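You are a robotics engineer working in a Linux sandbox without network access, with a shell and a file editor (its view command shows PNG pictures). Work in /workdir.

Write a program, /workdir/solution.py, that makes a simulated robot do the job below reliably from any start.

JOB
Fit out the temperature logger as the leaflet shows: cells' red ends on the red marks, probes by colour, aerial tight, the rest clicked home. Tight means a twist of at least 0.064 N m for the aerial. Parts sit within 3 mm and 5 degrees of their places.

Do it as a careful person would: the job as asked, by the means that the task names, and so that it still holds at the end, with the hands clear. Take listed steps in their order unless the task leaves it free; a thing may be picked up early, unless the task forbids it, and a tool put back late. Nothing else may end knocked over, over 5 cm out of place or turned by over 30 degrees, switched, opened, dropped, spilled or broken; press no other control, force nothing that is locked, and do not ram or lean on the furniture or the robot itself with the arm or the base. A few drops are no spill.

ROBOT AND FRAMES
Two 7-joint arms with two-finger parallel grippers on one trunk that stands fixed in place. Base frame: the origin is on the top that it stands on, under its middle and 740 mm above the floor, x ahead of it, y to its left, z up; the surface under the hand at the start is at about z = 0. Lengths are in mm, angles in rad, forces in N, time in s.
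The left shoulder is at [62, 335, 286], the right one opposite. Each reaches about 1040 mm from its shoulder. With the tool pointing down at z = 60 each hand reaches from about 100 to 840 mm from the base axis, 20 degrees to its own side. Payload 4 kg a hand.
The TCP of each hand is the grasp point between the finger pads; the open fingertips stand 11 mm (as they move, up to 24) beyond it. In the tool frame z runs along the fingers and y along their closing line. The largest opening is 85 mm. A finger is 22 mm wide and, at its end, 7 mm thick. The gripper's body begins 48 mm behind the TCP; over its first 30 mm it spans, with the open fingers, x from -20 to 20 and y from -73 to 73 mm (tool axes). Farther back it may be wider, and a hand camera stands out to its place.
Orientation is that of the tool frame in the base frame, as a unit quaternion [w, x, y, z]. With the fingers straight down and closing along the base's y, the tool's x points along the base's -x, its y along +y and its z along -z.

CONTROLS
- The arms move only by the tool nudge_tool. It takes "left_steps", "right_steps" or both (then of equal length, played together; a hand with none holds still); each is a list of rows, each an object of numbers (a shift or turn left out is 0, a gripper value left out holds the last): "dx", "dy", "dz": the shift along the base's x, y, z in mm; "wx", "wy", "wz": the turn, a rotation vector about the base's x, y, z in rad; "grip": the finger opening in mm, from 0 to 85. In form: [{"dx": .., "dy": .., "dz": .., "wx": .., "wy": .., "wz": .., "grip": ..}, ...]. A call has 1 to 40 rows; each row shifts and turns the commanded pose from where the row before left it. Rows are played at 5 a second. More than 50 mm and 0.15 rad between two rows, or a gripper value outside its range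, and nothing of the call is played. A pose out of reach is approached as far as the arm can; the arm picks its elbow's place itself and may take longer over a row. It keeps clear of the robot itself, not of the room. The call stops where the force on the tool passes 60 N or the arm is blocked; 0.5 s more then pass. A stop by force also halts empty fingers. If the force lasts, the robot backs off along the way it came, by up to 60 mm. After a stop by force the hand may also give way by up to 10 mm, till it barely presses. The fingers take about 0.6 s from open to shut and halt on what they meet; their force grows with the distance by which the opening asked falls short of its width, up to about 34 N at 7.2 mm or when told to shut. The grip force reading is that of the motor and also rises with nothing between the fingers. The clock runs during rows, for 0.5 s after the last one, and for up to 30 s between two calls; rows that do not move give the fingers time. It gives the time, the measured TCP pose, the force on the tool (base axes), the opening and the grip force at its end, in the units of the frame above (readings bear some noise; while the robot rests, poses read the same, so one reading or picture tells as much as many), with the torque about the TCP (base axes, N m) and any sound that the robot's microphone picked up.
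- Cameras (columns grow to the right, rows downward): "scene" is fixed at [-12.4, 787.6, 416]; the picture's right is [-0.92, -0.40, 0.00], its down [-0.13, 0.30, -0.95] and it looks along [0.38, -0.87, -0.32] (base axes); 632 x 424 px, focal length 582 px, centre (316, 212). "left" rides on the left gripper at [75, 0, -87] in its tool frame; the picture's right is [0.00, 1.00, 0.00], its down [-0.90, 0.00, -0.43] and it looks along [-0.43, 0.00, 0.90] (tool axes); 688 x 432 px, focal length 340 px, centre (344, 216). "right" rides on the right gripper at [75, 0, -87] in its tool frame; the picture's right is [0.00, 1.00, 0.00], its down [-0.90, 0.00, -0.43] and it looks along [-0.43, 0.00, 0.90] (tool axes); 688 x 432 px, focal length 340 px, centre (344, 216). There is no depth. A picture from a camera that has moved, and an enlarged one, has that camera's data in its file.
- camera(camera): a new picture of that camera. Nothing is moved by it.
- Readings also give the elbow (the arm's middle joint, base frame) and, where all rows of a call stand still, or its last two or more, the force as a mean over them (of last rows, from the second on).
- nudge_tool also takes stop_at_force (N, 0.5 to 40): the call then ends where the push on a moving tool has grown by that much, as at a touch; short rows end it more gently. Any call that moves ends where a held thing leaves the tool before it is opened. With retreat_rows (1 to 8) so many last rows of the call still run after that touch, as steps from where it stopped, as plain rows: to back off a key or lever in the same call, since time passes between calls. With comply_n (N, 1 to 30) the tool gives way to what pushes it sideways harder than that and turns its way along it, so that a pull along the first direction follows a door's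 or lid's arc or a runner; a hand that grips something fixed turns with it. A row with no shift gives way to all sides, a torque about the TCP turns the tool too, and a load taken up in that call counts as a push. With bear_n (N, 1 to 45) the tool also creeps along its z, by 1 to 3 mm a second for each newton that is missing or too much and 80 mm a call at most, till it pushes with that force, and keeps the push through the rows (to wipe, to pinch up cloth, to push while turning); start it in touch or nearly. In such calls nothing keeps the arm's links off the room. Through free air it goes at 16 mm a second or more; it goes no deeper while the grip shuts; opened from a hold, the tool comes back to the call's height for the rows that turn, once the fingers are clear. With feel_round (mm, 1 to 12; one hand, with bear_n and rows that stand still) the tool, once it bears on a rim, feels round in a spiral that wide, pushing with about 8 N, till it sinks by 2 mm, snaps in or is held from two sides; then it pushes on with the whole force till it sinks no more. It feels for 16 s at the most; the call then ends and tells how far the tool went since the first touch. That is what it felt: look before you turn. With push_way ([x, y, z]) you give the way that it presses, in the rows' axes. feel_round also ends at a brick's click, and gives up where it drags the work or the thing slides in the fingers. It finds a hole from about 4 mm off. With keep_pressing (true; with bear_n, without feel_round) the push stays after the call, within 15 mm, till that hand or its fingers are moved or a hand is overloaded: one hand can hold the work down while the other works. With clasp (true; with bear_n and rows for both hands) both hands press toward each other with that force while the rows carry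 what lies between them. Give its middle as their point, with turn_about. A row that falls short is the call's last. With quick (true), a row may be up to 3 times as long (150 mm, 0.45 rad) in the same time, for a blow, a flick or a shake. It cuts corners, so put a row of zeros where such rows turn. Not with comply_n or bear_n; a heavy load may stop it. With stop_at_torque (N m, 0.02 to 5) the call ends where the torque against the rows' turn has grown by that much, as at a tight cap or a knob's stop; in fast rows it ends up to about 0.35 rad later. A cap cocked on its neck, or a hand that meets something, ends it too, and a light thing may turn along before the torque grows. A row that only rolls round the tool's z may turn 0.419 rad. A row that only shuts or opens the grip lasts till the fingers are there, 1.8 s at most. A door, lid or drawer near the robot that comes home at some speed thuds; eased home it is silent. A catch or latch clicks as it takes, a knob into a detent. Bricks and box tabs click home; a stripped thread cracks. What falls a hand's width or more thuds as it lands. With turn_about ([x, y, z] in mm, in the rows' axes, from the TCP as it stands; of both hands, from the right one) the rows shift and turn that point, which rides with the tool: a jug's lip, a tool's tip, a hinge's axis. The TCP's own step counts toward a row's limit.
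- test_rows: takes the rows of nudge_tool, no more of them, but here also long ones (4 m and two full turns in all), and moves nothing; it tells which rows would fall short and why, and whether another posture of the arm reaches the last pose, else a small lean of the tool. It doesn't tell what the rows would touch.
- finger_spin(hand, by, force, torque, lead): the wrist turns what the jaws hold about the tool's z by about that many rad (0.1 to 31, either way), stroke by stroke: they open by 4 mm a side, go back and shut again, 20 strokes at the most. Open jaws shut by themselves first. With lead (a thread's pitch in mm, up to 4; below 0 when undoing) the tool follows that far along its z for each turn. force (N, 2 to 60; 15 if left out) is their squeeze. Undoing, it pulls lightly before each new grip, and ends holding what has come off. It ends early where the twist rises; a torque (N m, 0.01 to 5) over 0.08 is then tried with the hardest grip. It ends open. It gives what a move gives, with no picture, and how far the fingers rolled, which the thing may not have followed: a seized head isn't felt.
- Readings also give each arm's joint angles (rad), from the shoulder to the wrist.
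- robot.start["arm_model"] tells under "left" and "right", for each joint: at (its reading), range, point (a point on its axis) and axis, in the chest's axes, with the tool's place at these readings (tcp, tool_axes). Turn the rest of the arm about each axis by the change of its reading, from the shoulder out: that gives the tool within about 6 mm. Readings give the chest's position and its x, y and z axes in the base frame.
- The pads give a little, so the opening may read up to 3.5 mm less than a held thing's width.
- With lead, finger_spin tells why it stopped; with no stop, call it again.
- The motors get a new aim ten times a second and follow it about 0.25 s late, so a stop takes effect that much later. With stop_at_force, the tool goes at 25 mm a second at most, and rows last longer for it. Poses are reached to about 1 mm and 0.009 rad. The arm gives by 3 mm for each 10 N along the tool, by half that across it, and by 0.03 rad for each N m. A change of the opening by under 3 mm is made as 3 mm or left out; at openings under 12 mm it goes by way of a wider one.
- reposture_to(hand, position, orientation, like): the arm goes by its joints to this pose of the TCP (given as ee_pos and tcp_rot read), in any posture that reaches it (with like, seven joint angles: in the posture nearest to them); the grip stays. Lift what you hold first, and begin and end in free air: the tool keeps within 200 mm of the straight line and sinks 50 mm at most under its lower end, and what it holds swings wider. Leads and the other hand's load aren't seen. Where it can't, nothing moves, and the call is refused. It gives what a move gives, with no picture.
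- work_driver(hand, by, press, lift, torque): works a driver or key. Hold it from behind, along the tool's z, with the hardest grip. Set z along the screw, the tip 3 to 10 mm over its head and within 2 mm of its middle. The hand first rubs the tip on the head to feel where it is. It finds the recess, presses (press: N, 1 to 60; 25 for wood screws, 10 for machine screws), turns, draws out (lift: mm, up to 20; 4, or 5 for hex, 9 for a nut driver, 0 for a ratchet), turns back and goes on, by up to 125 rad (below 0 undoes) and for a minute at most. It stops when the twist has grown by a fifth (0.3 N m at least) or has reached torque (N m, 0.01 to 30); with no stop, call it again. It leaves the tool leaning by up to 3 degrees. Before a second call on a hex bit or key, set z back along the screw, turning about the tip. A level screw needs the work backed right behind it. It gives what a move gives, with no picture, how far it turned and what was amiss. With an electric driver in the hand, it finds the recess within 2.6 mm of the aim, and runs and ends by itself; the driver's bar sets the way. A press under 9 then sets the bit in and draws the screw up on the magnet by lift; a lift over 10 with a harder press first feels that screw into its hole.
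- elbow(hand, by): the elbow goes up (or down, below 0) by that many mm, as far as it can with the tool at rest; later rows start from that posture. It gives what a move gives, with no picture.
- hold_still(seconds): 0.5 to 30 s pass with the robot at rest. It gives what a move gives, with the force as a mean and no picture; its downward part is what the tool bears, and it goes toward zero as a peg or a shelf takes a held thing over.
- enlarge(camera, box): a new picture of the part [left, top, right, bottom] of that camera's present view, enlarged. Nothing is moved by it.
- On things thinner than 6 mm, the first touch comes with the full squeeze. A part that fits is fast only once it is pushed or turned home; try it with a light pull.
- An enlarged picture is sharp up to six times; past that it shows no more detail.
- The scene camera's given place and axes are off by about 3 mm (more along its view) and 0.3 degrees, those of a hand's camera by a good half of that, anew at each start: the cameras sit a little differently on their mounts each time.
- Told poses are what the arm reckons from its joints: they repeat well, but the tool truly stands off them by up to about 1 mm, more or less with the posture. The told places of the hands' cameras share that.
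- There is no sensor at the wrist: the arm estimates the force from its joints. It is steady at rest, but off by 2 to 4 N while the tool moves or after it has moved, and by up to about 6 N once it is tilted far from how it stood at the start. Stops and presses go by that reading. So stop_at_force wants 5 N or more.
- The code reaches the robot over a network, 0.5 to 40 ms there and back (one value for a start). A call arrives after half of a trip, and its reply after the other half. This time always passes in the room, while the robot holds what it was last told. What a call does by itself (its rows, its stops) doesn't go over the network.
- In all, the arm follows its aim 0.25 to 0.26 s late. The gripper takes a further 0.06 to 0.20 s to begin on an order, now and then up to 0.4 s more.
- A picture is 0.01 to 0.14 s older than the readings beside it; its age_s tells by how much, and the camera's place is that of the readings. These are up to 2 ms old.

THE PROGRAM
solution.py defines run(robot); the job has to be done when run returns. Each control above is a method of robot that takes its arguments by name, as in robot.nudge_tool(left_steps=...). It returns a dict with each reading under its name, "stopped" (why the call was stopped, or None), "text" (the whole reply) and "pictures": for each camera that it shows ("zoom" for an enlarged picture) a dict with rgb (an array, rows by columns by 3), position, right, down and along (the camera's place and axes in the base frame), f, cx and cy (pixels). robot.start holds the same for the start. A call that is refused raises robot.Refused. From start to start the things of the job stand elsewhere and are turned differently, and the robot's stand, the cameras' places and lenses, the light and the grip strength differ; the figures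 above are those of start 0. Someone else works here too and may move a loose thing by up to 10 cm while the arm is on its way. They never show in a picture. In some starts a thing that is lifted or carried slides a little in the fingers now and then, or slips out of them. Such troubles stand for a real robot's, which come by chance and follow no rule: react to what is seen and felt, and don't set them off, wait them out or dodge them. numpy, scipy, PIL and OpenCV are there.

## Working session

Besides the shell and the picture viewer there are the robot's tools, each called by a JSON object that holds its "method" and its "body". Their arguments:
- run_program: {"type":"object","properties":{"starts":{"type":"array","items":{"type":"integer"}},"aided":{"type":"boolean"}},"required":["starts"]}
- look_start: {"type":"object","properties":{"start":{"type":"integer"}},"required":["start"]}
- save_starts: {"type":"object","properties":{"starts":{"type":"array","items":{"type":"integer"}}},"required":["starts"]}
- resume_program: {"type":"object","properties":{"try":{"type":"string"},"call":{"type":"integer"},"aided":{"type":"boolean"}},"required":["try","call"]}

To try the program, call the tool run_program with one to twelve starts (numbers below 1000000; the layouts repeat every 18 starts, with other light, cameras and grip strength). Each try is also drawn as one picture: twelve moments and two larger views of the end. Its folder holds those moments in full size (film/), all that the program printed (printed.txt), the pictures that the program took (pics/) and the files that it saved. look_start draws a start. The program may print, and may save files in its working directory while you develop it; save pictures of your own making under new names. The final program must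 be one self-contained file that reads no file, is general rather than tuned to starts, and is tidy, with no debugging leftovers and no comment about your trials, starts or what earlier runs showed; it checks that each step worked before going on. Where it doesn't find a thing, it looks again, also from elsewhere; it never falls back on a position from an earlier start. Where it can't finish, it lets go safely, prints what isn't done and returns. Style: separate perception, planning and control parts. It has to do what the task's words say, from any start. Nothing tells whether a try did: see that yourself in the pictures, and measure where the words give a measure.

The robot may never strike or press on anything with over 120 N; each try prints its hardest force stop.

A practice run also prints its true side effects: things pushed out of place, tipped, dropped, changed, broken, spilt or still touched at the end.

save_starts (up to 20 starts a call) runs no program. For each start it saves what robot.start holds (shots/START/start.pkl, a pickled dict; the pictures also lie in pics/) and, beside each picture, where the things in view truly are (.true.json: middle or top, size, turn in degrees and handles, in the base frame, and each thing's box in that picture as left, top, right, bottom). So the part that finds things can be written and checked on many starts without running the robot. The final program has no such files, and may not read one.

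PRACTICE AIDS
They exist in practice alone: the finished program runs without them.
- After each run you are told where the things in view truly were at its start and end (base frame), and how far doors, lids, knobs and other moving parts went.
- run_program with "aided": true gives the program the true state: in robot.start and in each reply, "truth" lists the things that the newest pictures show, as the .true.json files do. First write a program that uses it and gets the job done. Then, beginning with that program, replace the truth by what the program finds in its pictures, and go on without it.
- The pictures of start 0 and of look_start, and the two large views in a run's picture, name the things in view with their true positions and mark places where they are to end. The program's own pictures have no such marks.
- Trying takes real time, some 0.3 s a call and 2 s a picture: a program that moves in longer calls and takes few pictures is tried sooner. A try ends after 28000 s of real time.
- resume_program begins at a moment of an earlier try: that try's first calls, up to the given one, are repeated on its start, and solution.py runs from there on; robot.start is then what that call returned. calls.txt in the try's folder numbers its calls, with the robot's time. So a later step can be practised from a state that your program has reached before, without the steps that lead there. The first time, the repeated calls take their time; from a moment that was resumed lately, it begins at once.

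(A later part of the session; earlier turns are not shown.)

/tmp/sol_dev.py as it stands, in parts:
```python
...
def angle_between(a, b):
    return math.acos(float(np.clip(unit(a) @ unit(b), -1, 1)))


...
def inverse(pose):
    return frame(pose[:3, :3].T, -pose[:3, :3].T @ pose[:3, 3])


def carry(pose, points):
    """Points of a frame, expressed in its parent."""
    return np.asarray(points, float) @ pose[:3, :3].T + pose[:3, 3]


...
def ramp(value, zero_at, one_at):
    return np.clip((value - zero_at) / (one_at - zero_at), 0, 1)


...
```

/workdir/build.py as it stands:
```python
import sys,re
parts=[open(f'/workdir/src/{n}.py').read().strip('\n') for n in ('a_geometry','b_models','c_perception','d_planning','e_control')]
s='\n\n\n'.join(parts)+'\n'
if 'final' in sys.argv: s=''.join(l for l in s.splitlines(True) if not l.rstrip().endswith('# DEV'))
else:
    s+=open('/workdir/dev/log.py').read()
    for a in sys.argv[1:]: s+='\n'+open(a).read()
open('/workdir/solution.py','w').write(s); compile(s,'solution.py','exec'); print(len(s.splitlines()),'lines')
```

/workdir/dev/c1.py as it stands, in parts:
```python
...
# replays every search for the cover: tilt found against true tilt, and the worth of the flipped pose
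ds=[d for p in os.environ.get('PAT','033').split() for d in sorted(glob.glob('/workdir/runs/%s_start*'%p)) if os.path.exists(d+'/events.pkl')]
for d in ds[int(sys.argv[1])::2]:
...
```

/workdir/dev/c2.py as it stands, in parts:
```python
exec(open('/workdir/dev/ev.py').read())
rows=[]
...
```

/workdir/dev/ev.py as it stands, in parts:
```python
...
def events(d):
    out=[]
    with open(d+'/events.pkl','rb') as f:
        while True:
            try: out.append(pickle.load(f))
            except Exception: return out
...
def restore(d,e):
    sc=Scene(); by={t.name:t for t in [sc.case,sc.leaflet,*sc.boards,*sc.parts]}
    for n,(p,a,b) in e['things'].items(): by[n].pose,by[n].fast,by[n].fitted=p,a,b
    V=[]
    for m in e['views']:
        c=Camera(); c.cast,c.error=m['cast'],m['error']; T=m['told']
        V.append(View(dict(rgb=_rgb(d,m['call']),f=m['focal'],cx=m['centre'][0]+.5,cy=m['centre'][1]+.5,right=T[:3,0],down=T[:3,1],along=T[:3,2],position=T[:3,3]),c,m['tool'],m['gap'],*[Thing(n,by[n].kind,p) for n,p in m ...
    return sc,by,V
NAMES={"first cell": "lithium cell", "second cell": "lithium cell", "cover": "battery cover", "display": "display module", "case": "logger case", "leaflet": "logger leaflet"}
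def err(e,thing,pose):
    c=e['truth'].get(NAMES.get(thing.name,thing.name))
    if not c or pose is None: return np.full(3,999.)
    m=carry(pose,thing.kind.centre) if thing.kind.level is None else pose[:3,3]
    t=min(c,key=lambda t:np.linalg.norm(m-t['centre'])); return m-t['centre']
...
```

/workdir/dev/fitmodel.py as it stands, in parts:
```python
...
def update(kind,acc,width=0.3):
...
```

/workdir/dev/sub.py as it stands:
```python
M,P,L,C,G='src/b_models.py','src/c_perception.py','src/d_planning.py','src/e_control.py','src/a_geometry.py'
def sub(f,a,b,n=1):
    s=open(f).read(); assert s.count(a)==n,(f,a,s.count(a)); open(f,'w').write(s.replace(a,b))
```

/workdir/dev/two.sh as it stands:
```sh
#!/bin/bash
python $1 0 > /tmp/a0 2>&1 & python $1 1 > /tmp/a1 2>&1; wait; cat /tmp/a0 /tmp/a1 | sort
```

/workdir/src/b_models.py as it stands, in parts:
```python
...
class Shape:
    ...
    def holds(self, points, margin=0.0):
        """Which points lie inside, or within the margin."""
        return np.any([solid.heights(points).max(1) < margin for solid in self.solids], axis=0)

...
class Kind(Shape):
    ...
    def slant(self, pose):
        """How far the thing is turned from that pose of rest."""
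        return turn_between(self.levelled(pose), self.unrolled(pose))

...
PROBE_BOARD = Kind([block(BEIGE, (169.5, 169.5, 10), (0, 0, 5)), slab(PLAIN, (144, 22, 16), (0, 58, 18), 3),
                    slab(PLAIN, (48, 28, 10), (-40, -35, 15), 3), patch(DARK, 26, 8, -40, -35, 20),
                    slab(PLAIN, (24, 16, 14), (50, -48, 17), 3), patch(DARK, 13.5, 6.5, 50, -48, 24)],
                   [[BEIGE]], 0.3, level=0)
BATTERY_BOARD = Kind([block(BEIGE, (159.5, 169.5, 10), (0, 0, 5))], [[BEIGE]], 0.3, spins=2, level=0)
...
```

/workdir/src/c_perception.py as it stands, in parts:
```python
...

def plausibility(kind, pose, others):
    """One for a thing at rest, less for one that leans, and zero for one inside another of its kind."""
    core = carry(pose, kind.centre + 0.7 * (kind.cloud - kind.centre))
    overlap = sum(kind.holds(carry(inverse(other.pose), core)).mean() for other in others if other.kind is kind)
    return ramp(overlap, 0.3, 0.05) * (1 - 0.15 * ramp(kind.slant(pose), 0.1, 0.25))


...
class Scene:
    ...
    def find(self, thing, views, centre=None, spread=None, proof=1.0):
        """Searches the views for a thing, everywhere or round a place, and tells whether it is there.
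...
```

{"method": "run_program", "body": {"starts": [132,130,134,135,136,137], "aided": true}}

```text
start 132: the program ran to its end; ended at 1433 s after 935 calls; force stops 0; side effects: none; picture: runs/034_start132/film.png
truly, at the start (base frame, mm): logger case middle [366.0, 88.0, 29.0], turned -72.0 degrees; lithium cell middle [323.0, 399.0, 23.0], turned -2.0 degrees; lithium cell middle [281.0, 319.0, 23.0], turned -65.0 degrees; battery cover middle [456.0, 417.0, 21.0], turned 124.0 degrees; display module middle [355.0, -109.0, 22.0], turned -114.0 degrees; memory stick middle [259.0, -106.0, 6.0], turned 159.0 degrees; aerial middle [349.0, -208.0, 53.0], turned -98.0 degrees; red probe middle [413.0, -147.0, 55.0], turned -98.0 degrees; yellow probe middle [402.0, -223.0, 55.0], turned -98.0 degrees; green probe middle [418.0, -110.0, 55.0], turned -98.0 degrees; purple probe middle [407.0, -185.0, 55.0], turned -98.0 degrees; logger leaflet middle [586.0, 80.0, 133.0], turned -90.0 degrees; probe board middle [353.0, -158.0, 13.0], turned -98.0 degrees; battery board middle [357.0, 362.0, 7.0], turned -92.0 degrees
truly, at the end (base frame, mm): logger case middle [366.0, 88.0, 29.0], turned -72.0 degrees; battery cover middle [319.0, 73.0, 52.0], turned 107.0 degrees; display module middle [346.0, 139.0, 40.0], turned -73.0 degrees; memory stick middle [372.0, 59.0, 48.0], turned -73.0 degrees; aerial middle [431.0, 20.0, 82.0], turned -104.0 degrees; red probe middle [380.0, 181.0, 65.0], turned -97.0 degrees; yellow probe middle [392.0, 145.0, 65.0], turned 1.0 degrees; green probe middle [403.0, 108.0, 65.0], turned -159.0 degrees; purple probe middle [415.0, 72.0, 65.0], turned -98.0 degrees; battery board middle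 [356.0, 362.0, 7.0], turned -92.0 degrees
Setback: the second cell slipped out of the fingers.
Setback: the second cell is not to be seen.
Setback: the cover slipped out of the fingers.
Setback: the green probe slipped out of the fingers.
Setback: the yellow probe slipped out of the fingers.
All parts are fitted.

start 130: the program ran to its end; ended at 1257 s after 853 calls; force stops 0; side effects: none; picture: runs/034_start130/film.png
truly, at the start (base frame, mm): logger case middle [307.0, -5.0, 29.0], turned -151.0 degrees; lithium cell middle [334.0, 390.0, 13.0], turned -5.0 degrees; lithium cell middle [334.0, 296.0, 23.0], turned -11.0 degrees; battery cover middle [418.0, 302.0, 28.0], turned 90.0 degrees; display module middle [354.0, -155.0, 17.0], turned 175.0 degrees; memory stick middle [280.0, -164.0, 6.0], turned -33.0 degrees; aerial middle [367.0, -322.0, 53.0], turned -95.0 degrees; red probe middle [426.0, -257.0, 55.0], turned -95.0 degrees; yellow probe middle [420.0, -333.0, 55.0], turned -95.0 degrees; green probe middle [430.0, -220.0, 55.0], turned -95.0 degrees; purple probe middle [423.0, -295.0, 55.0], turned -95.0 degrees; logger leaflet middle [595.0, 3.0, 133.0], turned -85.0 degrees; probe board middle [367.0, -271.0, 13.0], turned -95.0 degrees
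truly, at the end (base frame, mm): logger case middle [307.0, -5.0, 29.0], turned -151.0 degrees; battery cover middle [283.0, 38.0, 52.0], turned 29.0 degrees; display module middle [354.0, 25.0, 40.0], turned -151.0 degrees; memory stick middle [279.0, -16.0, 48.0], turned -151.0 degrees; aerial middle [254.0, -82.0, 82.0], turned -97.0 degrees; red probe middle [400.0, -1.0, 65.0], turned -23.0 degrees; yellow probe middle [367.0, -19.0, 65.0], turned -71.0 degrees; green probe middle [334.0, -37.0, 65.0], turned -113.0 degrees; purple probe middle [301.0, -56.0, 65.0], turned -89.0 degrees; battery board middle [359.0, 288.0, 7.0], turned -93.0 degrees
Setback: the cover slipped out of the fingers.
Setback: the memory stick slipped out of the fingers.
Setback: the aerial slipped out of the fingers.
Setback: the yellow probe slipped out of the fingers.
All parts are fitted.

start 134: the program ran to its end; ended at 1452 s after 903 calls; force stops 0; side effects: none; picture: runs/034_start134/film.png
truly, at the start (base frame, mm): logger case middle [338.0, 96.0, 29.0], turned -158.0 degrees; lithium cell middle [367.0, 357.0, 23.0], turned 69.0 degrees; lithium cell middle [261.0, 256.0, 13.0], turned 131.0 degrees; battery cover middle [452.0, 297.0, 23.0], turned 89.0 degrees; display module middle [278.0, -134.0, 22.0], turned -149.0 degrees; memory stick middle [395.0, -263.0, 6.0], turned 59.0 degrees; aerial middle [362.0, -205.0, 53.0], turned -90.0 degrees; red probe middle [416.0, -136.0, 55.0], turned -90.0 degrees; yellow probe middle [416.0, -212.0, 55.0], turned -90.0 degrees; green probe middle [416.0, -98.0, 55.0], turned -90.0 degrees; purple probe middle [416.0, -174.0, 55.0], turned -90.0 degrees; logger leaflet middle [613.0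, 68.0, 133.0], turned -96.0 degrees; probe board middle [358.0, -155.0, 13.0], turned -90.0 degrees; battery board middle [370.0, 350.0, 7.0], turned -92.0 degrees
truly, at the end (base frame, mm): logger case middle [338.0, 96.0, 29.0], turned -158.0 degrees; battery cover middle [319.0, 142.0, 52.0], turned 22.0 degrees; display module middle [388.0, 120.0, 40.0], turned -158.0 degrees; memory stick middle [308.0, 88.0, 48.0], turned -158.0 degrees; aerial middle [275.0, 26.0, 82.0], turned -91.0 degrees; red probe middle [431.0, 89.0, 65.0], turned -90.0 degrees; yellow probe middle [396.0, 75.0, 65.0], turned 70.0 degrees; green probe middle [361.0, 60.0, 65.0], turned -44.0 degrees; purple probe middle [325.0, 46.0, 65.0], turned -91.0 degrees; battery board middle [370.0, 350.0, 7.0], turned -92.0 degrees
Setback: the second cell slipped out of the fingers.
Setback: the cover slipped out of the fingers.
[359 528s] no way right False [197.2  80.4 154.9]r[-95.1 -92.1 -50.8] [-0.379, 0.01, 0.258, 1.614, 0.0, 1.517, -0.934] 
[361 532s] no way right False [197.2  80.4 154.9]r[-95.1 -92.1 -50.8] [0.22, 0.086, -0.012, 1.534, 0.003, 1.524, -1.803] 
[363 541s] no way right False [197.2  80.4 154.9]r[-95.1 -92.1 -50.8] [0.846, 0.449, -0.037, 1.047, 0.017, 1.648, 0.66] 
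Setback: the right arm has no way to its goal.
[379 589s] short right None [208.7  69.1 171.7]r[-77.2 129.   48.2] [196.6 118.  157.1]r[-98.4 102.6  40.8] [3.06, -0.789, 1.667, 2.482, 2.042, 0.517, 1.264] 
Setback: the right arm did not get where it was sent.
Setback: the green probe slipped out of the fingers.
Setback: the yellow probe slipped out of the fingers.
All parts are fitted.

start 135: the program ran to its end; ended at 2038 s after 1191 calls; force stops 0; side effects: none; picture: runs/034_start135/film.png
truly, at the start (base frame, mm): logger case middle [299.0, 4.0, 29.0], turned 162.0 degrees; lithium cell middle [317.0, 276.0, 23.0], turned -5.0 degrees; lithium cell middle [267.0, 214.0, 23.0], turned -67.0 degrees; battery cover middle [392.0, 280.0, 26.0], turned -108.0 degrees; display module middle [255.0, -238.0, 17.0], turned -90.0 degrees; memory stick middle [452.0, -241.0, 6.0], turned -4.0 degrees; aerial middle [361.0, -319.0, 53.0], turned -89.0 degrees; red probe middle [413.0, -249.0, 55.0], turned -89.0 degrees; yellow probe middle [415.0, -325.0, 55.0], turned -89.0 degrees; green probe middle [412.0, -211.0, 55.0], turned -89.0 degrees; purple probe middle [414.0, -287.0, 55.0], turned -89.0 degrees; logger leaflet middle [587.0, 116.0, 133.0], turned -81.0 degrees; probe board middle [356.0, -269.0, 13.0], turned -89.0 degrees
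truly, at the end (base frame, mm): logger case middle [299.0, 5.0, 29.0], turned 162.0 degrees; battery cover middle [315.0, 51.0, 52.0], turned 161.0 degrees; display module middle [353.0, -10.0, 40.0], turned 162.0 degrees; memory stick middle [272.0, 17.0, 48.0], turned 161.0 degrees; aerial middle [206.0, -9.0, 82.0], turned 39.0 degrees; red probe middle [366.0, -61.0, 65.0], turned -60.0 degrees; yellow probe middle [330.0, -50.0, 65.0], turned -77.0 degrees; green probe middle [294.0, -38.0, 65.0], turned -57.0 degrees; purple probe middle [258.0, -26.0, 65.0], turned -75.0 degrees
Setback: the cover slipped out of the fingers.
[246 390s] no way left False [204.9 435.1  93.4]r[ 48.1 116.2 -25.7] [-0.468, 0.695, -0.853, 2.36, 0.298, 0.195, 1.08] 
[247 392s] no way left False [204.9 435.1  93.4]r[ 48.1 116.2 -25.7] [-1.309, 0.349, -1.852, 1.763, -0.068, 1.257, 1.093] 
[248 393s] no way left False [204.9 435.1  93.4]r[ 48.1 116.2 -25.7] [-1.311, 0.349, -1.852, 1.763, -0.068, 1.257, 1.093] 
Setback: the left arm has no way to its goal.
Setback: the cover slipped out of the fingers.
Setback: the fingers did not close on the cover as they should.
Setback: the fingers did not close on the cover as they should.
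Setback: the cover is no longer where it was.
Setback: the memory stick slipped out of the fingers.
[682 1136s] no way left False [455.6 -48.5  75. ]r[-110.9   92.6   46. ] [0.695, 0.808, 0.049, 1.211, -0.044, 1.124, -2.215] 
[684 1148s] no way left False [455.6 -48.5  75. ]r[-110.9   92.6   46. ] [0.269, 0.08, 0.047, 1.539, -0.003, 1.518, -1.791] 
[686 1157s] no way left False [455.6 -48.5  75. ]r[-110.9   92.6   46. ] [0.815, 0.41, -0.042, 1.105, 0.016, 1.627, 0.541] 
Setback: the left arm has no way to its goal.
Setback: the aerial slipped out of the fingers.
Setback: the yellow probe slipped out of the fingers.
All parts are fitted.

start 136: the program ran to its end; ended at 1161 s after 723 calls; force stops 0; side effects: none; picture: runs/034_start136/film.png
truly, at the start (base frame, mm): logger case middle [301.0, 90.0, 29.0], turned -79.0 degrees; lithium cell middle [392.0, 478.0, 13.0], turned -20.0 degrees; lithium cell middle [342.0, 271.0, 23.0], turned 12.0 degrees; battery cover middle [425.0, 382.0, 28.0], turned -103.0 degrees; display module middle [321.0, -151.0, 22.0], turned 146.0 degrees; memory stick middle [457.0, -183.0, 6.0], turned 11.0 degrees; aerial middle [364.0, -198.0, 53.0], turned -88.0 degrees; red probe middle [416.0, -127.0, 55.0], turned -88.0 degrees; yellow probe middle [418.0, -203.0, 55.0], turned -88.0 degrees; green probe middle [414.0, -89.0, 55.0], turned -88.0 degrees; purple probe middle [417.0, -165.0, 55.0], turned -88.0 degrees; logger leaflet middle [582.0, 164.0, 133.0], turned -87.0 degrees; probe board middle [358.0, -148.0, 13.0], turned -88.0 degrees; battery board middle [365.0, 350.0, 7.0], turned -89.0 degrees
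truly, at the end (base frame, mm): logger case middle [301.0, 90.0, 29.0], turned -79.0 degrees; battery cover middle [253.0, 81.0, 52.0], turned -80.0 degrees; display module middle [288.0, 143.0, 40.0], turned -79.0 degrees; memory stick middle [304.0, 60.0, 48.0], turned -81.0 degrees; aerial middle [358.0, 15.0, 82.0], turned -75.0 degrees; red probe middle [416.0, -127.0, 55.0], turned -88.0 degrees; yellow probe middle [418.0, -203.0, 55.0], turned -88.0 degrees; green probe middle [324.0, 61.0, 44.0], turned -127.0 degrees; purple probe middle [348.0, 68.0, 65.0], turned -105.0 degrees; battery board middle [365.0, 350.0, 7.0], turned -89.0 degrees
Setback: the cover slipped out of the fingers.
Setback: the memory stick slipped out of the fingers.
Setback: the purple probe slipped out of the fingers.
Setback: the green probe slipped out of the fingers.
Setback: there is no room to take hold of the green probe.
Setback: there is no room to take hold of the green probe.
Setback: there is no room to take hold of the green probe.
Setback: there is no room to take hold of the green probe.
Setback: there is no room to take hold of the green probe.
Setback: there is no room to take hold of the green probe.
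Setback: there is no room to take hold of the green probe.
Setback: there is no room to take hold of the green probe.
Setback: there is no room to take hold of the green probe.
Setback: there is no room to take hold of the green probe.
Setback: there is no room to take hold of the green probe.
Not fitted: green probe, yellow probe, red probe.

start 137: the program ran to its end; ended at 1492 s after 936 calls; force stops 0; side effects: none; picture: runs/034_start137/film.png
truly, at the start (base frame, mm): logger case middle [322.0, 122.0, 29.0], turned 141.0 degrees; lithium cell middle [336.0, 421.0, 23.0], turned 15.0 degrees; lithium cell middle [335.0, 312.0, 23.0], turned 179.0 degrees; battery cover middle [446.0, 367.0, 26.0], turned 166.0 degrees; display module middle [351.0, -102.0, 22.0], turned -70.0 degrees; memory stick middle [389.0, -55.0, 9.0], turned 13.0 degrees; aerial middle [351.0, -214.0, 53.0], turned -89.0 degrees; red probe middle [404.0, -144.0, 55.0], turned -89.0 degrees; yellow probe middle [406.0, -220.0, 55.0], turned -89.0 degrees; green probe middle [403.0, -106.0, 55.0], turned -89.0 degrees; purple probe middle [405.0, -182.0, 55.0], turned -89.0 degrees; logger leaflet middle [607.0, 67.0, 133.0], turned -94.0 degrees; probe board middle [347.0, -164.0, 13.0], turned -89.0 degrees; battery board middle [370.0, 346.0, 7.0], turned -91.0 degrees
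truly, at the end (base frame, mm): logger case middle [321.0, 121.0, 29.0], turned 141.0 degrees; battery cover middle [351.0, 160.0, 52.0], turned -39.0 degrees; display module middle [366.0, 90.0, 40.0], turned 141.0 degrees; memory stick middle [299.0, 142.0, 48.0], turned 141.0 degrees; aerial middle [229.0, 141.0, 82.0], turned -46.0 degrees; red probe middle [360.0, 36.0, 65.0], turned -87.0 degrees; yellow probe middle [331.0, 60.0, 65.0], turned -114.0 degrees; green probe middle [301.0, 83.0, 65.0], turned -74.0 degrees; purple probe middle [271.0, 107.0, 65.0], turned -79.0 degrees; battery board middle [370.0, 346.0, 7.0], turned -91.0 degrees
Setback: the cover slipped out of the fingers.
Setback: the memory stick slipped out of the fingers.
Setback: the aerial slipped out of the fingers.
Setback: the yellow probe slipped out of the fingers.
All parts are fitted.
```

```bash
cd /workdir && python build.py; bash dev/sum.sh 034; sed -n '/DROP green/,$p' runs/034_start136/log.txt | cut -c1-200 | head -14; ls runs/034_start136 | grep green | tail -12
```

```text
2402 lines
130 235:Setback: the cover slipped out of the fingers.; 244:miss track display 0.34; 348:display(29,0) SLID; 392:Setback: the memory stick slipped out of the fingers.; 437:memory stick(45,45) cost3.37; 469:misfit memory stick 0.96 0.04 0.06 True ; 491:Setback: the aerial slipped out of the fingers.; 509:NOMOVE; 509:shove; -17.98@0.07; T0.54@0.07; T0.04@0.10; 600:purple probe(0,0) touch12.3; 602:felt[-0.0, -0.5, 0.2] clicks1; 684:reply nudge_tool thud None {} ; 687:Setback: the yellow probe slipped out of the fingers.; 705:NOMOVE; 705:shove; 747:yellow probe(45,45) cost3.37
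132 158:Setback: the second cell slipped out of the fingers.; 167:miss find second cell 0.12; 176:miss find second cell 0.19; 198:miss find second cell 0.17; 218:miss find second cell 0.18; 218:Setback: the second cell is not to be seen.; 227:miss find second cell 0.17; 236:miss find second cell 0.05; 260:miss find second cell 0.01; 280:miss find second cell 0.19; 359:Setback: the cover slipped out of the fingers.; 377:NOMOVE; 377:shove; 512:memory stick(56,34) cost3.01; -13.79@0.07; T4.73@0.07; T0.02@0.10; 671:reply nudge_tool thud None {} ; 674:Setback: the green probe slipped out of the fingers.; 722:green probe(11,11) touch10.8; 724:felt[-0.1, -0.0, 0.5] clicks1; 758:reply nudge_tool thud None {} ; 761:Setback: the yellow probe slipped out of the fingers.; 784:NOMOVE; 784:shove; 800:yellow probe(15,0) cost3.02; 832:yellow probe(56,34) cost3.22; 860:yellow probe(56,34) touch12.9; 862:felt[1.8, 0.9, 0.0] clicks1; 911:red probe(11,11) touch14.5; 913:felt[0.3, 1.3, 1.5] clicks1
134 155:Setback: the second cell slipped out of the fingers.; 164:miss track display 0.37; 164:miss find display 0.37; 221:miss track display 0.21; 221:miss find display 0.33; 239:Setback: the cover slipped out of the fingers.; 248:miss find display 0.25; 257:miss find display 0.23; 301:NOMOVE; 301:shove; 359:no way right False; 361:no way right False; 363:no way right False; 363:Setback: the right arm has no way to its goal.; 379:short right None [; 379:Setback: the right arm did not get where it was sent.; 526:memory stick(47,45) cost3.77; 561:memory stick(47,45) noclick5.1; 563:felt[-0.9, 1.9, 0.7] clicks1; -15.18@0.07; T3.39@0.07; T0.04@0.10; 652:purple probe(0,0) touch12.3; 654:felt[0.1, -0.3, 0.3] clicks1; 692:Setback: the green probe slipped out of the fingers.; 741:green probe(10,45) touch11.4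; 743:felt[0.4, -0.1, 0.2] clicks1; 778:reply nudge_tool thud None {} ; 781:Setback: the yellow probe slipped out of the fingers.
135 169:second cell(11,11) SLID; 215:Setback: the cover slipped out of the fingers.; 246:no way left False ; 247:no way left False ; 248:no way left False ; 248:Setback: the left arm has no way to its goal.; 282:Setback: the cover slipped out of the fingers.; 318:Setback: the fingers did not close on the cover as they should.; 344:Setback: the fingers did not close on the cover as they should.; 356:cover(34,56) cost4.21; 417:miss track cover 0.07; 417:Setback: the cover is no longer where it was.; 427:miss find cover 0.24; 448:miss track cover 0.08; 609:memory stick(0,0) cost3.13; 624:reply nudge_tool thud None {} ; 627:Setback: the memory stick slipped out of the fingers.; 636:miss find memory stick None None None False <3v>  #82None; 649:miss find memory stick 0.17; 682:memory stick(45,45) cost3.7; 682:no way left False ; 684:no way left False ; 686:no way left False ; 686:Setback: the left arm has no way to its goal.; 732:memory stick(56,34) cost3.37; 803:Setback: the aerial slipped out of the fingers.; 812:miss find aerial 0.35; 832:NOMOVE; 832:shove; 852:aerial(45,56) cost3.44; -15.71@0.07; T2.51@0.07; T0.04@0.10; 1040:reply nudge_tool thud None {} ; 1043:Setback: the yellow probe slipped out of the fingers.; 1095:yellow probe(56,34) cost3.21; 1115:yellow probe(56,34) touch13.5; 1117:felt[1.8, -2.2, 0.9] clicks1
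136 208:Setback: the cover slipped out of the fingers.; 217:miss track display 0.37; 217:miss find display 0.36; 217:miss find display 0.31; 400:Setback: the memory stick slipped out of the fingers.; 420:memory stick(46,45) cost3.61; 444:memory stick(46,45) touch9.4; 446:felt[1.2, 0.4, -1.8] clicks1; -17.98@0.07; T0.54@0.07; T0.04@0.10; 522:reply nudge_tool thud None {} ; 525:Setback: the purple probe slipped out of the fingers.; 543:purple probe(56,34) cost3.08; 610:reply nudge_tool thud None {} ; 613:Setback: the green probe slipped out of the fingers.; 631:NOMOVE; 631:Setback: there is no room to take hold of the green probe.; 640:NOMOVE; 640:Setback: there is no room to take hold of the green probe.; 649:NOMOVE; 649:Setback: there is no room to take hold of the green probe.; 658:NOMOVE; 658:Setback: there is no room to take hold of the green probe.; 667:NOMOVE; 667:Setback: there is no room to take hold of the green probe.; 676:NOMOVE; 676:Setback: there is no room to take hold of the green probe.; 685:NOMOVE; 685:Setback: there is no room to take hold of the green probe.; 694:NOMOVE; 694:Setback: there is no room to take hold of the green probe.; 703:NOMOVE; 703:Setback: there is no room to take hold of the green probe.; 712:NOMOVE; 712:Setback: there is no room to take hold of the green probe.; 721:NOMOVE; 721:Setback: there is no room to take hold of the green probe.; 723:Not fitted: green probe, yellow probe, red probe.
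137 198:Setback: the cover slipped out of the fingers.; 216:NOMOVE; 216:shove; 415:Setback: the memory stick slipped out of the fingers.; 464:memory stick(56,34) cost3.13; 533:Setback: the aerial slipped out of the fingers.; 544:miss find aerial 0.03; 553:miss find aerial 0.41; 588:aerial(9,0) cost3.59; 669:aerial(0,0) touch6.1; 671:felt[-0.5, -1.7, 6.1] clicks0; -17.63@0.07; T0.73@0.07; T0.04@0.10; 716:purple probe(0,0) touch14.3; 718:felt[0.3, 0.0, 2.2] clicks1; 760:green probe(0,0) touch12.9; 762:felt[-0.2, -0.1, 0.7] clicks1; 793:reply nudge_tool thud None {} ; 796:Setback: the yellow probe slipped out of the fingers.; 814:NOMOVE; 814:shove; 835:yellow probe(41,45) cost3.18; 859:yellow probe(41,45) touch11.8; 861:felt[1.2, 0.6, 1.2] clicks1; 912:red probe(11,11) touch12.3; 914:felt[-0.2, -0.1, 0.1] clicks1
[609 945s] DROP green probe across 8 16 [415.4 -89.9 197.3] [-74.  194.2  -0.1] 
[610 949s] reply nudge_tool thud None {} 
[611 949s] LIES green probe [([324.0, 61.0, 44.0], 90)] [340.4, 104.7, 197.0] [319.1, -519.9, 380.7] 
[613 953s] LIES green probe [([324.0, 61.0, 44.0], 90)] [340.4, 104.7, 197.0] [319.1, -519.9, 380.7] 
[613] Setback: the green probe slipped out of the fingers.
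[622 960s] track battery board [365.3 348.8   4.9] tilt0 0.46 True <3v> ERR[ 0.3 -1.2] #107
[622 960s] find green probe [324.7  60.1  45.5] tilt90 0.53 True <3v> ERR[ 0.7 -0.9  1.5] #108
[631 968s] track case [301.6  88.5  28.3] tilt0 0.65 True <3v> ERR[ 2.6 -1.1] #109
[631 968s] find green probe [324.7  60.   45.3] tilt90 0.50 True <3v> ERR[ 0.7 -1.   1.3] #110
[631 968s] misfit green probe 47.08 -20.45 1.57 False 
[631 968s] move green probe None 
[631] Setback: there is no room to take hold of the green probe.
[640 985s] track case [301.7  88.6  28.3] tilt0 0.72 True <3v> ERR[ 2.7 -1. ] #111
[640 985s] find green probe [324.8  60.1  44.9] tilt90 0.53 True <3v> ERR[ 0.8 -0.9  0.9] #112
o108_find_green_probe.jpg
o110_find_green_probe.jpg
o112_find_green_probe.jpg
o114_find_green_probe.jpg
o116_find_green_probe.jpg
o118_find_green_probe.jpg
o120_find_green_probe.jpg
o122_find_green_probe.jpg
o124_find_green_probe.jpg
o126_find_green_probe.jpg
o128_find_green_probe.jpg
o130_find_green_probe.jpg
```

View /workdir/runs/034_start136/o110_find_green_probe.jpg

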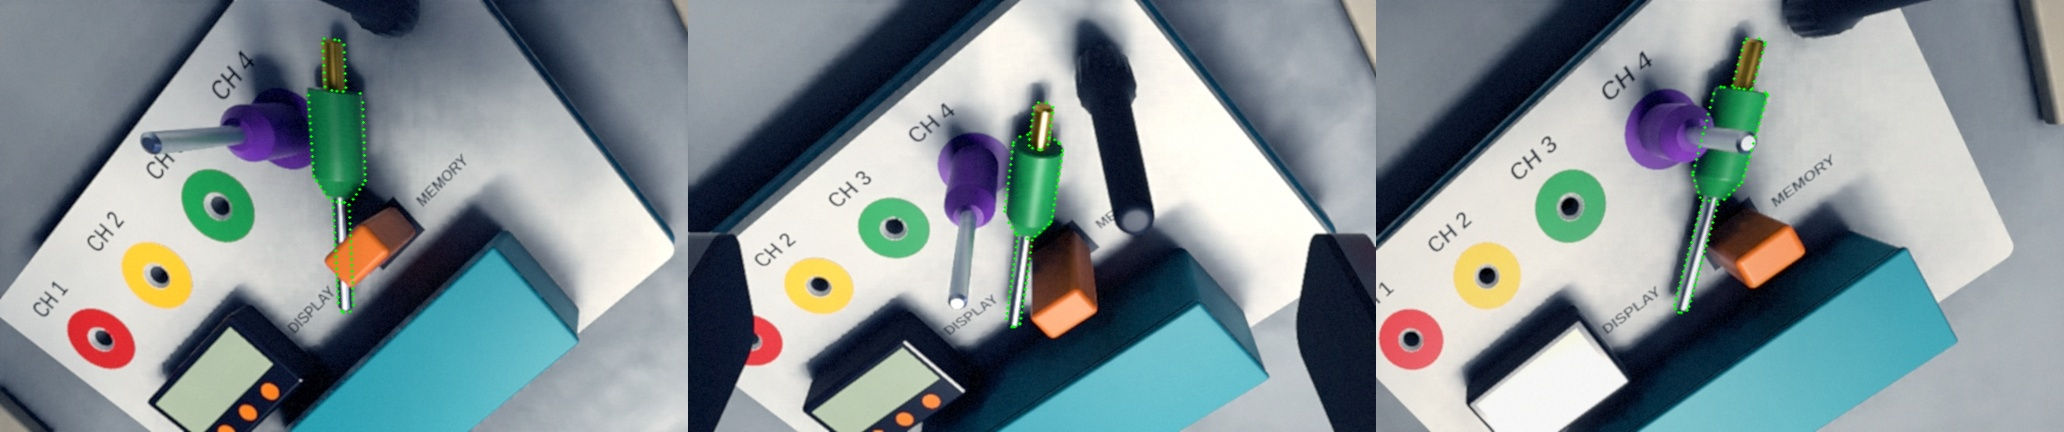

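```bash
cd /workdir && sed -n '/DROP second cell/,/move second cell/p' runs/034_start132/log.txt | cut -c1-170 | head -60;  sed -n '/DROP cover/,/misfit display/p' runs/034_start135/log.txt | grep -E "cover|short|no way" | cut -c1-200
```

```text
[154 230s] DROP second cell across 10 18 [280.  317.3 125.1] [  30.2 -220.7   -0.6] 
[156 234s] LIES second cell [([328.0, 46.0, 49.0], 0), ([108.0, 193.0, 13.0], 140)] [310.2, 95.7, 124.2] [320.3, -519.9, 379.9] 
[158 239s] LIES second cell [([328.0, 46.0, 49.0], 0), ([14.0, 156.0, 13.0], 65)] [310.2, 95.7, 124.2] [320.3, -519.9, 379.9] 
[158] Setback: the second cell slipped out of the fingers.
[167 247s] track memory stick [ 257.  -106.5    5.2] tilt90 0.59 True <2v> ERR[-2.  -0.5 -0.8] #33
[167 247s] find second cell [367.6 -80.5  36.5] tilt146 0.12 False <3v> ERR[  39.6 -126.5  -12.5] #34
[176 256s] track memory stick [ 256.2 -107.3    5.8] tilt90 0.64 True <2v> ERR[-2.8 -1.3 -0.2] #35
[176 256s] track display [ 352.7 -110.3   21. ] tilt29 0.42 True <3v> ERR[-2.3 -1.3 -1. ] #36
[176 256s] track aerial [ 347.  -209.6   52.9] tilt0 0.76 True <2v> ERR[-2.  -1.6 -0.1] #37
[176 256s] find second cell [352.6 -90.8  29.6] tilt124 0.19 False <3v> ERR[  24.6 -136.8  -19.4] #38
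[178 262s] parked left 0.10 [62.0, 338.0, 707.0] [-0.532, 0.012, 0.108, 1.611, -0.002, 1.517, -0.927] 
[189 274s] parked right 0.08 [65.0, -341.0, 706.0] [-0.71, 0.026, -0.082, 1.599, 0.007, 1.524, -0.942] 
[198 283s] track cover [457.  416.7  19.1] tilt0 0.66 True <2v> ERR[ 1.  -0.3 -1.9] #39
[198 283s] track memory stick [ 258.7 -106.3    7.6] tilt90 0.51 True <6v> ERR[-0.3 -0.3  1.6] #40
[198 283s] track purple probe [ 406.4 -185.5   57.2] tilt0 0.47 True <4v> ERR[-0.6 -0.5  2.2] #41
[198 283s] track green probe [ 417.2 -110.3   57.8] tilt0 0.47 True <6v> ERR[-0.8 -0.3  2.8] #42
[198 283s] track yellow probe [ 398.6 -225.    53.9] tilt6 0.48 True <4v> ERR[-3.4 -2.  -1.1] #43
[198 283s] track red probe [ 411.6 -148.8   58.8] tilt0 0.52 True <4v> ERR[-1.4 -1.8  3.8] #44
[198 283s] track probe board [ 351.1 -157.5   12.6] tilt0 0.47 True <4v> ERR[-1.9  0.5] #45
[198 283s] track battery board [356.1 362.2   5. ] tilt0 0.56 True <3v> ERR[-0.9  0.2] #46
[198 283s] track display [ 354.  -109.1   22.2] tilt29 0.44 True <6v> ERR[-1.  -0.1  0.2] #47
[198 283s] track aerial [ 348.4 -207.6   55. ] tilt0 0.66 True <4v> ERR[-0.6  0.4  2. ] #48
[198 283s] find second cell [ 63.1 173.3  66.7] tilt136 0.17 False <6v> ERR[49.1 17.3 53.7] #49
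[200 288s] parked left 0.09 [64.0, 338.8, 707.0] [-0.543, 0.017, 0.096, 1.606, -0.003, 1.518, -0.937] 
[209 298s] parked right 0.05 [63.1, -340.0, 707.2] [-0.691, 0.021, -0.051, 1.602, -0.005, 1.518, -0.927] 
[218 307s] track cover [455.7 415.9  21.7] tilt12 0.70 True <2v> ERR[-0.3 -1.1  0.7] #50
[218 307s] track memory stick [ 258.5 -106.6    7.3] tilt90 0.57 True <6v> ERR[-0.5 -0.6  1.3] #51
[218 307s] track purple probe [ 405.9 -188.4   57.6] tilt7 0.41 True <4v> ERR[-1.1 -3.4  2.6] #52
[218 307s] track green probe [ 416.8 -110.4   57.7] tilt0 0.55 True <4v> ERR[-1.2 -0.4  2.7] #53
[218 307s] track yellow probe [ 399.6 -225.8   53.4] tilt0 0.44 True <4v> ERR[-2.4 -2.8 -1.6] #54
[218 307s] track red probe [ 411.8 -148.7   56.7] tilt0 0.47 True <5v> ERR[-1.2 -1.7  1.7] #55
[218 307s] track probe board [ 351.4 -157.7   12.9] tilt0 0.45 True <4v> ERR[-1.6  0.3] #56
[218 307s] track battery board [355.7 361.9   5. ] tilt0 0.62 True <3v> ERR[-1.3 -0.1] #57
[218 307s] track display [ 354.2 -109.3   21.5] tilt29 0.45 True <5v> ERR[-0.8 -0.3 -0.5] #58
[218 307s] track aerial [ 348.4 -211.5   52.3] tilt0 0.65 True <4v> ERR[-0.6 -3.5 -0.7] #59
[218 307s] find second cell [ 24.  174.8  29.5] tilt24 0.18 False <6v> ERR[10.  18.8 16.5] #60
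[218] Setback: the second cell is not to be seen.
[227 320s] track memory stick [ 257.5 -107.6    6.2] tilt90 0.63 True <2v> ERR[-1.5 -1.6  0.2] #61
[227 320s] track display [ 352.4 -111.1   20.3] tilt29 0.41 True <2v> ERR[-2.6 -2.1 -1.7] #62
[227 320s] find second cell [316.6 -88.4  96.4] tilt63 0.17 False <3v> ERR[ -11.4 -134.4   47.4] #63
[236 330s] track memory stick [ 256.6 -106.7    5. ] tilt90 0.60 True <2v> ERR[-2.4 -0.7 -1. ] #64
[236 330s] find second cell [352.3 -97.6  60.7] tilt28 0.05 False <3v> ERR[  24.3 -143.6   11.7] #65
[238 335s] parked left 1.24 [22.1, 413.0, 697.1] [-1.88, 0.234, -1.506, 1.58, 0.23, 1.541, -1.201] 
[240 341s] reposture left 0.59 0.21 [-0.841, 0.028, -0.211, 1.597, 0.003, 1.518, -0.941] 
[251 352s] parked right 0.02 [63.1, -339.1, 707.0] [-0.609, 0.017, 0.026, 1.607, 0.0, 1.515, -0.935] 
[260 362s] track cover [457.  416.9  18.3] tilt0 0.64 True <2v> ERR[ 1.  -0.1 -2.7] #66
[260 362s] track memory stick [ 258.5 -106.1    7. ] tilt90 0.55 True <6v> ERR[-0.5 -0.1  1. ] #67
[260 362s] track purple probe [ 405.2 -189.2   56.9] tilt9 0.46 True <4v> ERR[-1.8 -4.2  1.9] #68
[260 362s] track green probe [ 417.1 -111.1   56.7] tilt0 0.52 True <6v> ERR[-0.9 -1.1  1.7] #69
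[260 362s] track yellow probe [ 401.9 -222.4   55.9] tilt0 0.54 True <2v> ERR[-0.1  0.6  0.9] #70
[260 362s] track red probe [ 411.4 -149.3   57.5] tilt0 0.53 True <4v> ERR[-1.6 -2.3  2.5] #71
[260 362s] track probe board [ 351.1 -157.7   12.8] tilt0 0.47 True <4v> ERR[-1.9  0.2] #72
[260 362s] track battery board [356.1 362.3   4.9] tilt0 0.59 True <3v> ERR[-0.9  0.2] #73
[260 362s] track display [ 353.9 -109.2   21.8] tilt29 0.45 True <6v> ERR[-1.1 -0.2 -0.2] #74
[260 362s] track aerial [ 348.4 -208.3   55.1] tilt0 0.69 True <4v> ERR[-0.6 -0.3  2.1] #75
[260 362s] find second cell [ 55.7 264.2  82.4] tilt59 0.01 False <6v> ERR[ 41.7 108.2  69.4] #76
[262 367s] parked left 0.13 [63.2, 341.0, 706.0] [-0.752, 0.024, -0.127, 1.6, 0.009, 1.517, -0.946] 
[271 376s] parked right 0.00 [63.9, -339.8, 707.0] [-0.635, 0.021, 0.002, 1.606, -0.003, 1.517, -0.932] 
[280 386s] track cover [455.5 416.4  21.5] tilt10 0.68 True <2v> ERR[-0.5 -0.6  0.5] #77
[280 386s] track memory stick [ 258.3 -106.5    7.5] tilt90 0.57 True <6v> ERR[-0.7 -0.5  1.5] #78
[211 314s] DROP cover across 19 39 [391.  279.6 121.5] [ -76.6 -227.8   -0.2] 
[213 323s] LIES cover [([334.0, 144.0, 29.0], 90)] [314.0, 49.9, 121.2] [320.4, -520.9, 380.4] 
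[215 327s] LIES cover [([334.0, 144.0, 29.0], 90)] [314.0, 49.9, 121.2] [320.4, -520.9, 380.4] 
[215] Setback: the cover slipped out of the fingers.
[225 342s] find cover [334.4 143.2  24.2] tilt90 0.64 True <3v> ERR[ 0.4 -0.8 -4.8] #41
[234 350s] find cover [333.8 145.4  29. ] tilt90 0.70 True <3v> ERR[-0.2  1.4 -0. ] #42
[234 350s] misfit cover 95.58 -21.61 2.00 False 
[234 350s] move cover left w32 cost 1.93 (0.18,0.58) lean 27,56 gaps 44,44 to [208.7 408.7  64. ] 
[238 378s] track cover [334.1 144.8  29. ] tilt90 0.67 True <1v> ERR[ 0.1  0.8 -0. ] #43
[244 387s] pick at cover [ 0.2 -0.8  0.2]r[-0.2 -0.5 -0.1] [-2.0, -0.6, 0.2] 
[246 390s] no way left False [204.9 435.1  93.4]r[ 48.1 116.2 -25.7] [-0.468, 0.695, -0.853, 2.36, 0.298, 0.195, 1.08] 
[246] [246 390s] no way left False [204.9 435.1  93.4]r[ 48.1 116.2 -25.7] [-0.468, 0.695, -0.853, 2.36, 0.298, 0.195, 1.08] 
[247 392s] no way left False [204.9 435.1  93.4]r[ 48.1 116.2 -25.7] [-1.309, 0.349, -1.852, 1.763, -0.068, 1.257, 1.093] 
[247] [247 392s] no way left False [204.9 435.1  93.4]r[ 48.1 116.2 -25.7] [-1.309, 0.349, -1.852, 1.763, -0.068, 1.257, 1.093] 
[248 393s] no way left False [204.9 435.1  93.4]r[ 48.1 116.2 -25.7] [-1.311, 0.349, -1.852, 1.763, -0.068, 1.257, 1.093] 
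[248] [248 393s] no way left False [204.9 435.1  93.4]r[ 48.1 116.2 -25.7] [-1.311, 0.349, -1.852, 1.763, -0.068, 1.257, 1.093] 
[248] Setback: the left arm has no way to its goal.
[264 432s] find cover [340.2 140.6  28.4] tilt90 0.70 True <3v> ERR[ 0.2 -0.4 -0.6] #44
[264 432s] misfit cover 92.46 -22.13 1.99 False 
[264 432s] move cover left w32 cost 1.94 (0.18,0.58) lean 27,56 gaps 44,44 to [328.7 428.7  64. ] 
[268 456s] track cover [340.1 140.1  28.4] tilt90 0.71 True <1v> ERR[ 0.1 -0.9 -0.6] #46
[277 468s] pick at cover [-0.  -0.3  0.3]r[ 0.  -0.1  0. ] [-1.5, 0.0, 1.2] 
[282] Setback: the cover slipped out of the fingers.
[291 488s] find cover [451.2 383.8  15.8] tilt180 0.49 True <3v> ERR[-0.8 -0.2 -0.2] #48
[300 496s] find cover [449.5 382.9  24.1] tilt78 0.55 True <3v> ERR[-2.5 -1.1  8.1] #49
[300 496s] misfit cover 357.65 -26.43 1.36 False 
[300 496s] move cover left w32 cost 2.04 (0.33,0.58) lean 36,56 gaps 44,44 to [340. 456.  64.] 
[304 527s] track cover [445.  382.   24.1] tilt78 0.34 True <1v> ERR[-7.  -2.   8.1] #50
[315 541s] pick at cover [0.5 0.1 0.2]r[-0.2 -0.4  0.2] [-2.9, 0.7, 1.6] 
[318] Setback: the fingers did not close on the cover as they should.
[330 557s] find cover [449.1 378.4  24. ] tilt78 0.45 True <3v> ERR[-1.9 -1.6  8. ] #51
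[330 557s] misfit cover 353.34 -26.58 1.36 False 
[330 557s] move cover left w32 cost 2.44 (0.32,0.58) lean 36,56 gaps 44,44 to [324. 440.  64.] 
[334 582s] track cover [447.8 378.6  24. ] tilt78 0.32 True <1v> ERR[-3.2 -1.4  8. ] #52
[341 591s] pick at cover [-0.3 -0.3 -0.2]r[-0.   0.2  0.3] [-1.0, 0.4, 1.4] 
[344] Setback: the fingers did not close on the cover as they should.
[356 612s] find cover [466.5 373.2  16.2] tilt180 0.54 True <3v> ERR[15.5 -4.8  0.2] #53
[356 612s] misfit cover 355.61 -34.37 3.14 False 
[356 612s] move cover left w42 cost 4.21 (0.26,0.58) lean 34,56 gaps 54,54 to [340. 424.  64.] 
[360 636s] track cover [465.  373.8  16.2] tilt180 0.40 True <1v> ERR[14.  -4.2  0.2] #54
[366 644s] pick at cover [ 0.3 -0.3  0.2]r[-0.4  0.4  0.1] [-1.9, 0.8, 0.5] 
[384 669s] find cover [340.3 521.5  16. ] tilt180 0.62 True <3v> ERR[-0.7  0.5 -0. ] #55
[384 669s] misfit cover 470.45 -34.61 3.14 False 
[384 669s] move cover left w42 cost 1.53 (0.26,0.58) lean 34,56 gaps 54,54 to [340. 424.  64.] 
[388 690s] track cover [340.5 520.4  16. ] tilt180 0.62 True <1v> ERR[-0.5 -0.6 -0. ] #56
[396 700s] pick at cover [ 0.2  0.3 -0.3]r[ 0.1  0.1 -0.3] [-0.8, -0.2, 1.0] 
[414 723s] find cover [339.7 440.8  62.1] tilt90 0.64 True <3v> ERR[-0.3  0.8 -1.9] #57
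[414 723s] misfit cover 389.85 11.57 1.92 False 
[414 723s] move cover left w42 cost 1.60 (0.58,0.26) lean 56,34 gaps 54,54 to [340. 440.   0.] 
[417 736s] track cover [339.  440.6  62.1] tilt90 0.07 False <1v> ERR[-1.   0.6 -1.9] #58
[417] Setback: the cover is no longer where it was.
[427 745s] find cover [335.4 441.6  63.3] tilt90 0.24 False <3v> ERR[-4.6  1.6 -0.7] #59
[436 752s] find cover [339.7 442.9  63.9] tilt86 0.29 True <3v> ERR[-0.3  2.9 -0.1] #61
[445 761s] find cover [340.5 440.5  63.6] tilt90 0.42 True <3v> ERR[ 0.5  0.5 -0.4] #62
[445 761s] misfit cover 389.53 13.03 1.92 False 
[445 761s] move cover left w42 cost 1.60 (0.58,0.26) lean 56,34 gaps 54,54 to [340. 440.   0.] 
[448 773s] track cover [339.8 440.5  63.6] tilt90 0.08 False <1v> ERR[-0.2  0.5 -0.4] #63
[458 790s] pick at cover [ 0.3  0.  -0.6]r[-0.  -0.   0.2] [0.1, 0.0, 1.4] 
[477 814s] find cover [340.2 440.5  14.9] tilt0 0.57 True <3v> ERR[-0.8  0.5 -1.1] #64
[477 814s] misfit cover 389.59 -35.65 0.47 False 
[477 814s] move cover left w42 cost 0.59 (0.00,0.15) lean 0,0 gaps 54,54 to [314.4  51.8  34.6] 
[480 818s] track cover [340.7 439.7  14.9] tilt0 0.71 True <1v> ERR[-0.3 -0.3 -1.1] #65
[487 829s] pick at cover [ 0.4 -0.  -0.3]r[-0.   0.5 -0.2] [-2.0, -0.1, 0.5] 
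[496 845s] in hand cover firm [0.4 0.2 0.3] ry0.0 0.55 ERR[-0.3 -0.  -2.2] slid [-2.1  0.   1.4] ry0.0 0.50 ERR[ 2.  -1.  -3.3]  #66
[513 866s] track cover [314.4  51.7  50.8] tilt0 0.73 True <3v> ERR[-0.6  0.7 -1.2] #69
[513 866s] misfit cover 0.22 0.33 0.00 True 
```

```bash
cd /workdir && cat > dev/c5.py <<'E'
exec(open('/workdir/dev/ev.py').read())
# replays searches for loose parts after the stock is taken; saves results
ds=[d for p in os.environ.get('PAT','033').split() for d in sorted(glob.glob('/workdir/runs/%s_start*'%p)) if os.path.exists(d+'/events.pkl')]
R={}
for d in ds[int(sys.argv[1])::2]:
    for e in events(d):
        if e['what']!='find' or e['n']<28 or e['name'] in ('case','leaflet','probe board','battery board'): continue
        sc,by,V=restore(d,e); th=by[e['name']]; res={}
        def note(tag,thing,pose,support,found,views): res.update(pose=pose,support=support,found=found)
        sc.find(th,V,*e['k']['a'],**e['k']['kw'])
        if res['pose'] is None: continue
        p=res['pose']; R[d[-12:],e['n'],e['name']]=(round(math.degrees(angle_between(Z,p[:3,2]))),round(float(np.abs(err(e,th,p)).max()),1),round(float(res['support']),2),res['found'],[t.get('tilt') for t in e['truth'].get(NAMES.get(th.name,th.name),[])])
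pickle.dump(R,open(f"/tmp/c5_{os.environ['TAG']}_{sys.argv[1]}.pkl",'wb'))
E
time TAG=a PAT="033 034" dev/two.sh dev/c5.py
python - <<'E'
exec(open('dev/sub.py').read())
sub(P,'''def plausibility(kind, pose, others):
    """One for a thing at rest, less for one that leans, and zero for one inside another of its kind."""
''','''def stands_alone(kind, pose, others):
    """Whether there is surely nothing that a thing could lean on."""
    cloud = carry(pose, kind.cloud[::1 + len(kind.cloud) // 300])
    return ({PROBE_BOARD, BATTERY_BOARD} <= {other.kind for other in others}
            and not any(other.kind.holds(carry(inverse(other.pose), cloud), 10).any() for other in others))


def plausibility(kind, pose, others):
    """One for a thing at rest, less for one that leans, and zero for one inside another of its kind."""
''')
sub(P,'''    return ramp(overlap, 0.3, 0.05) * (1 - 0.15 * ramp(kind.slant(pose), 0.1, 0.25))
''','''    lean = ramp(kind.slant(pose), 0.1, 0.25)
    return ramp(overlap, 0.3, 0.05) * (1 - lean * (0.6 if lean and stands_alone(kind, pose, others) else 0.15))
''')
E
```

```text
real	3m50.828s
user	7m14.348s
sys	0m1.874s
```

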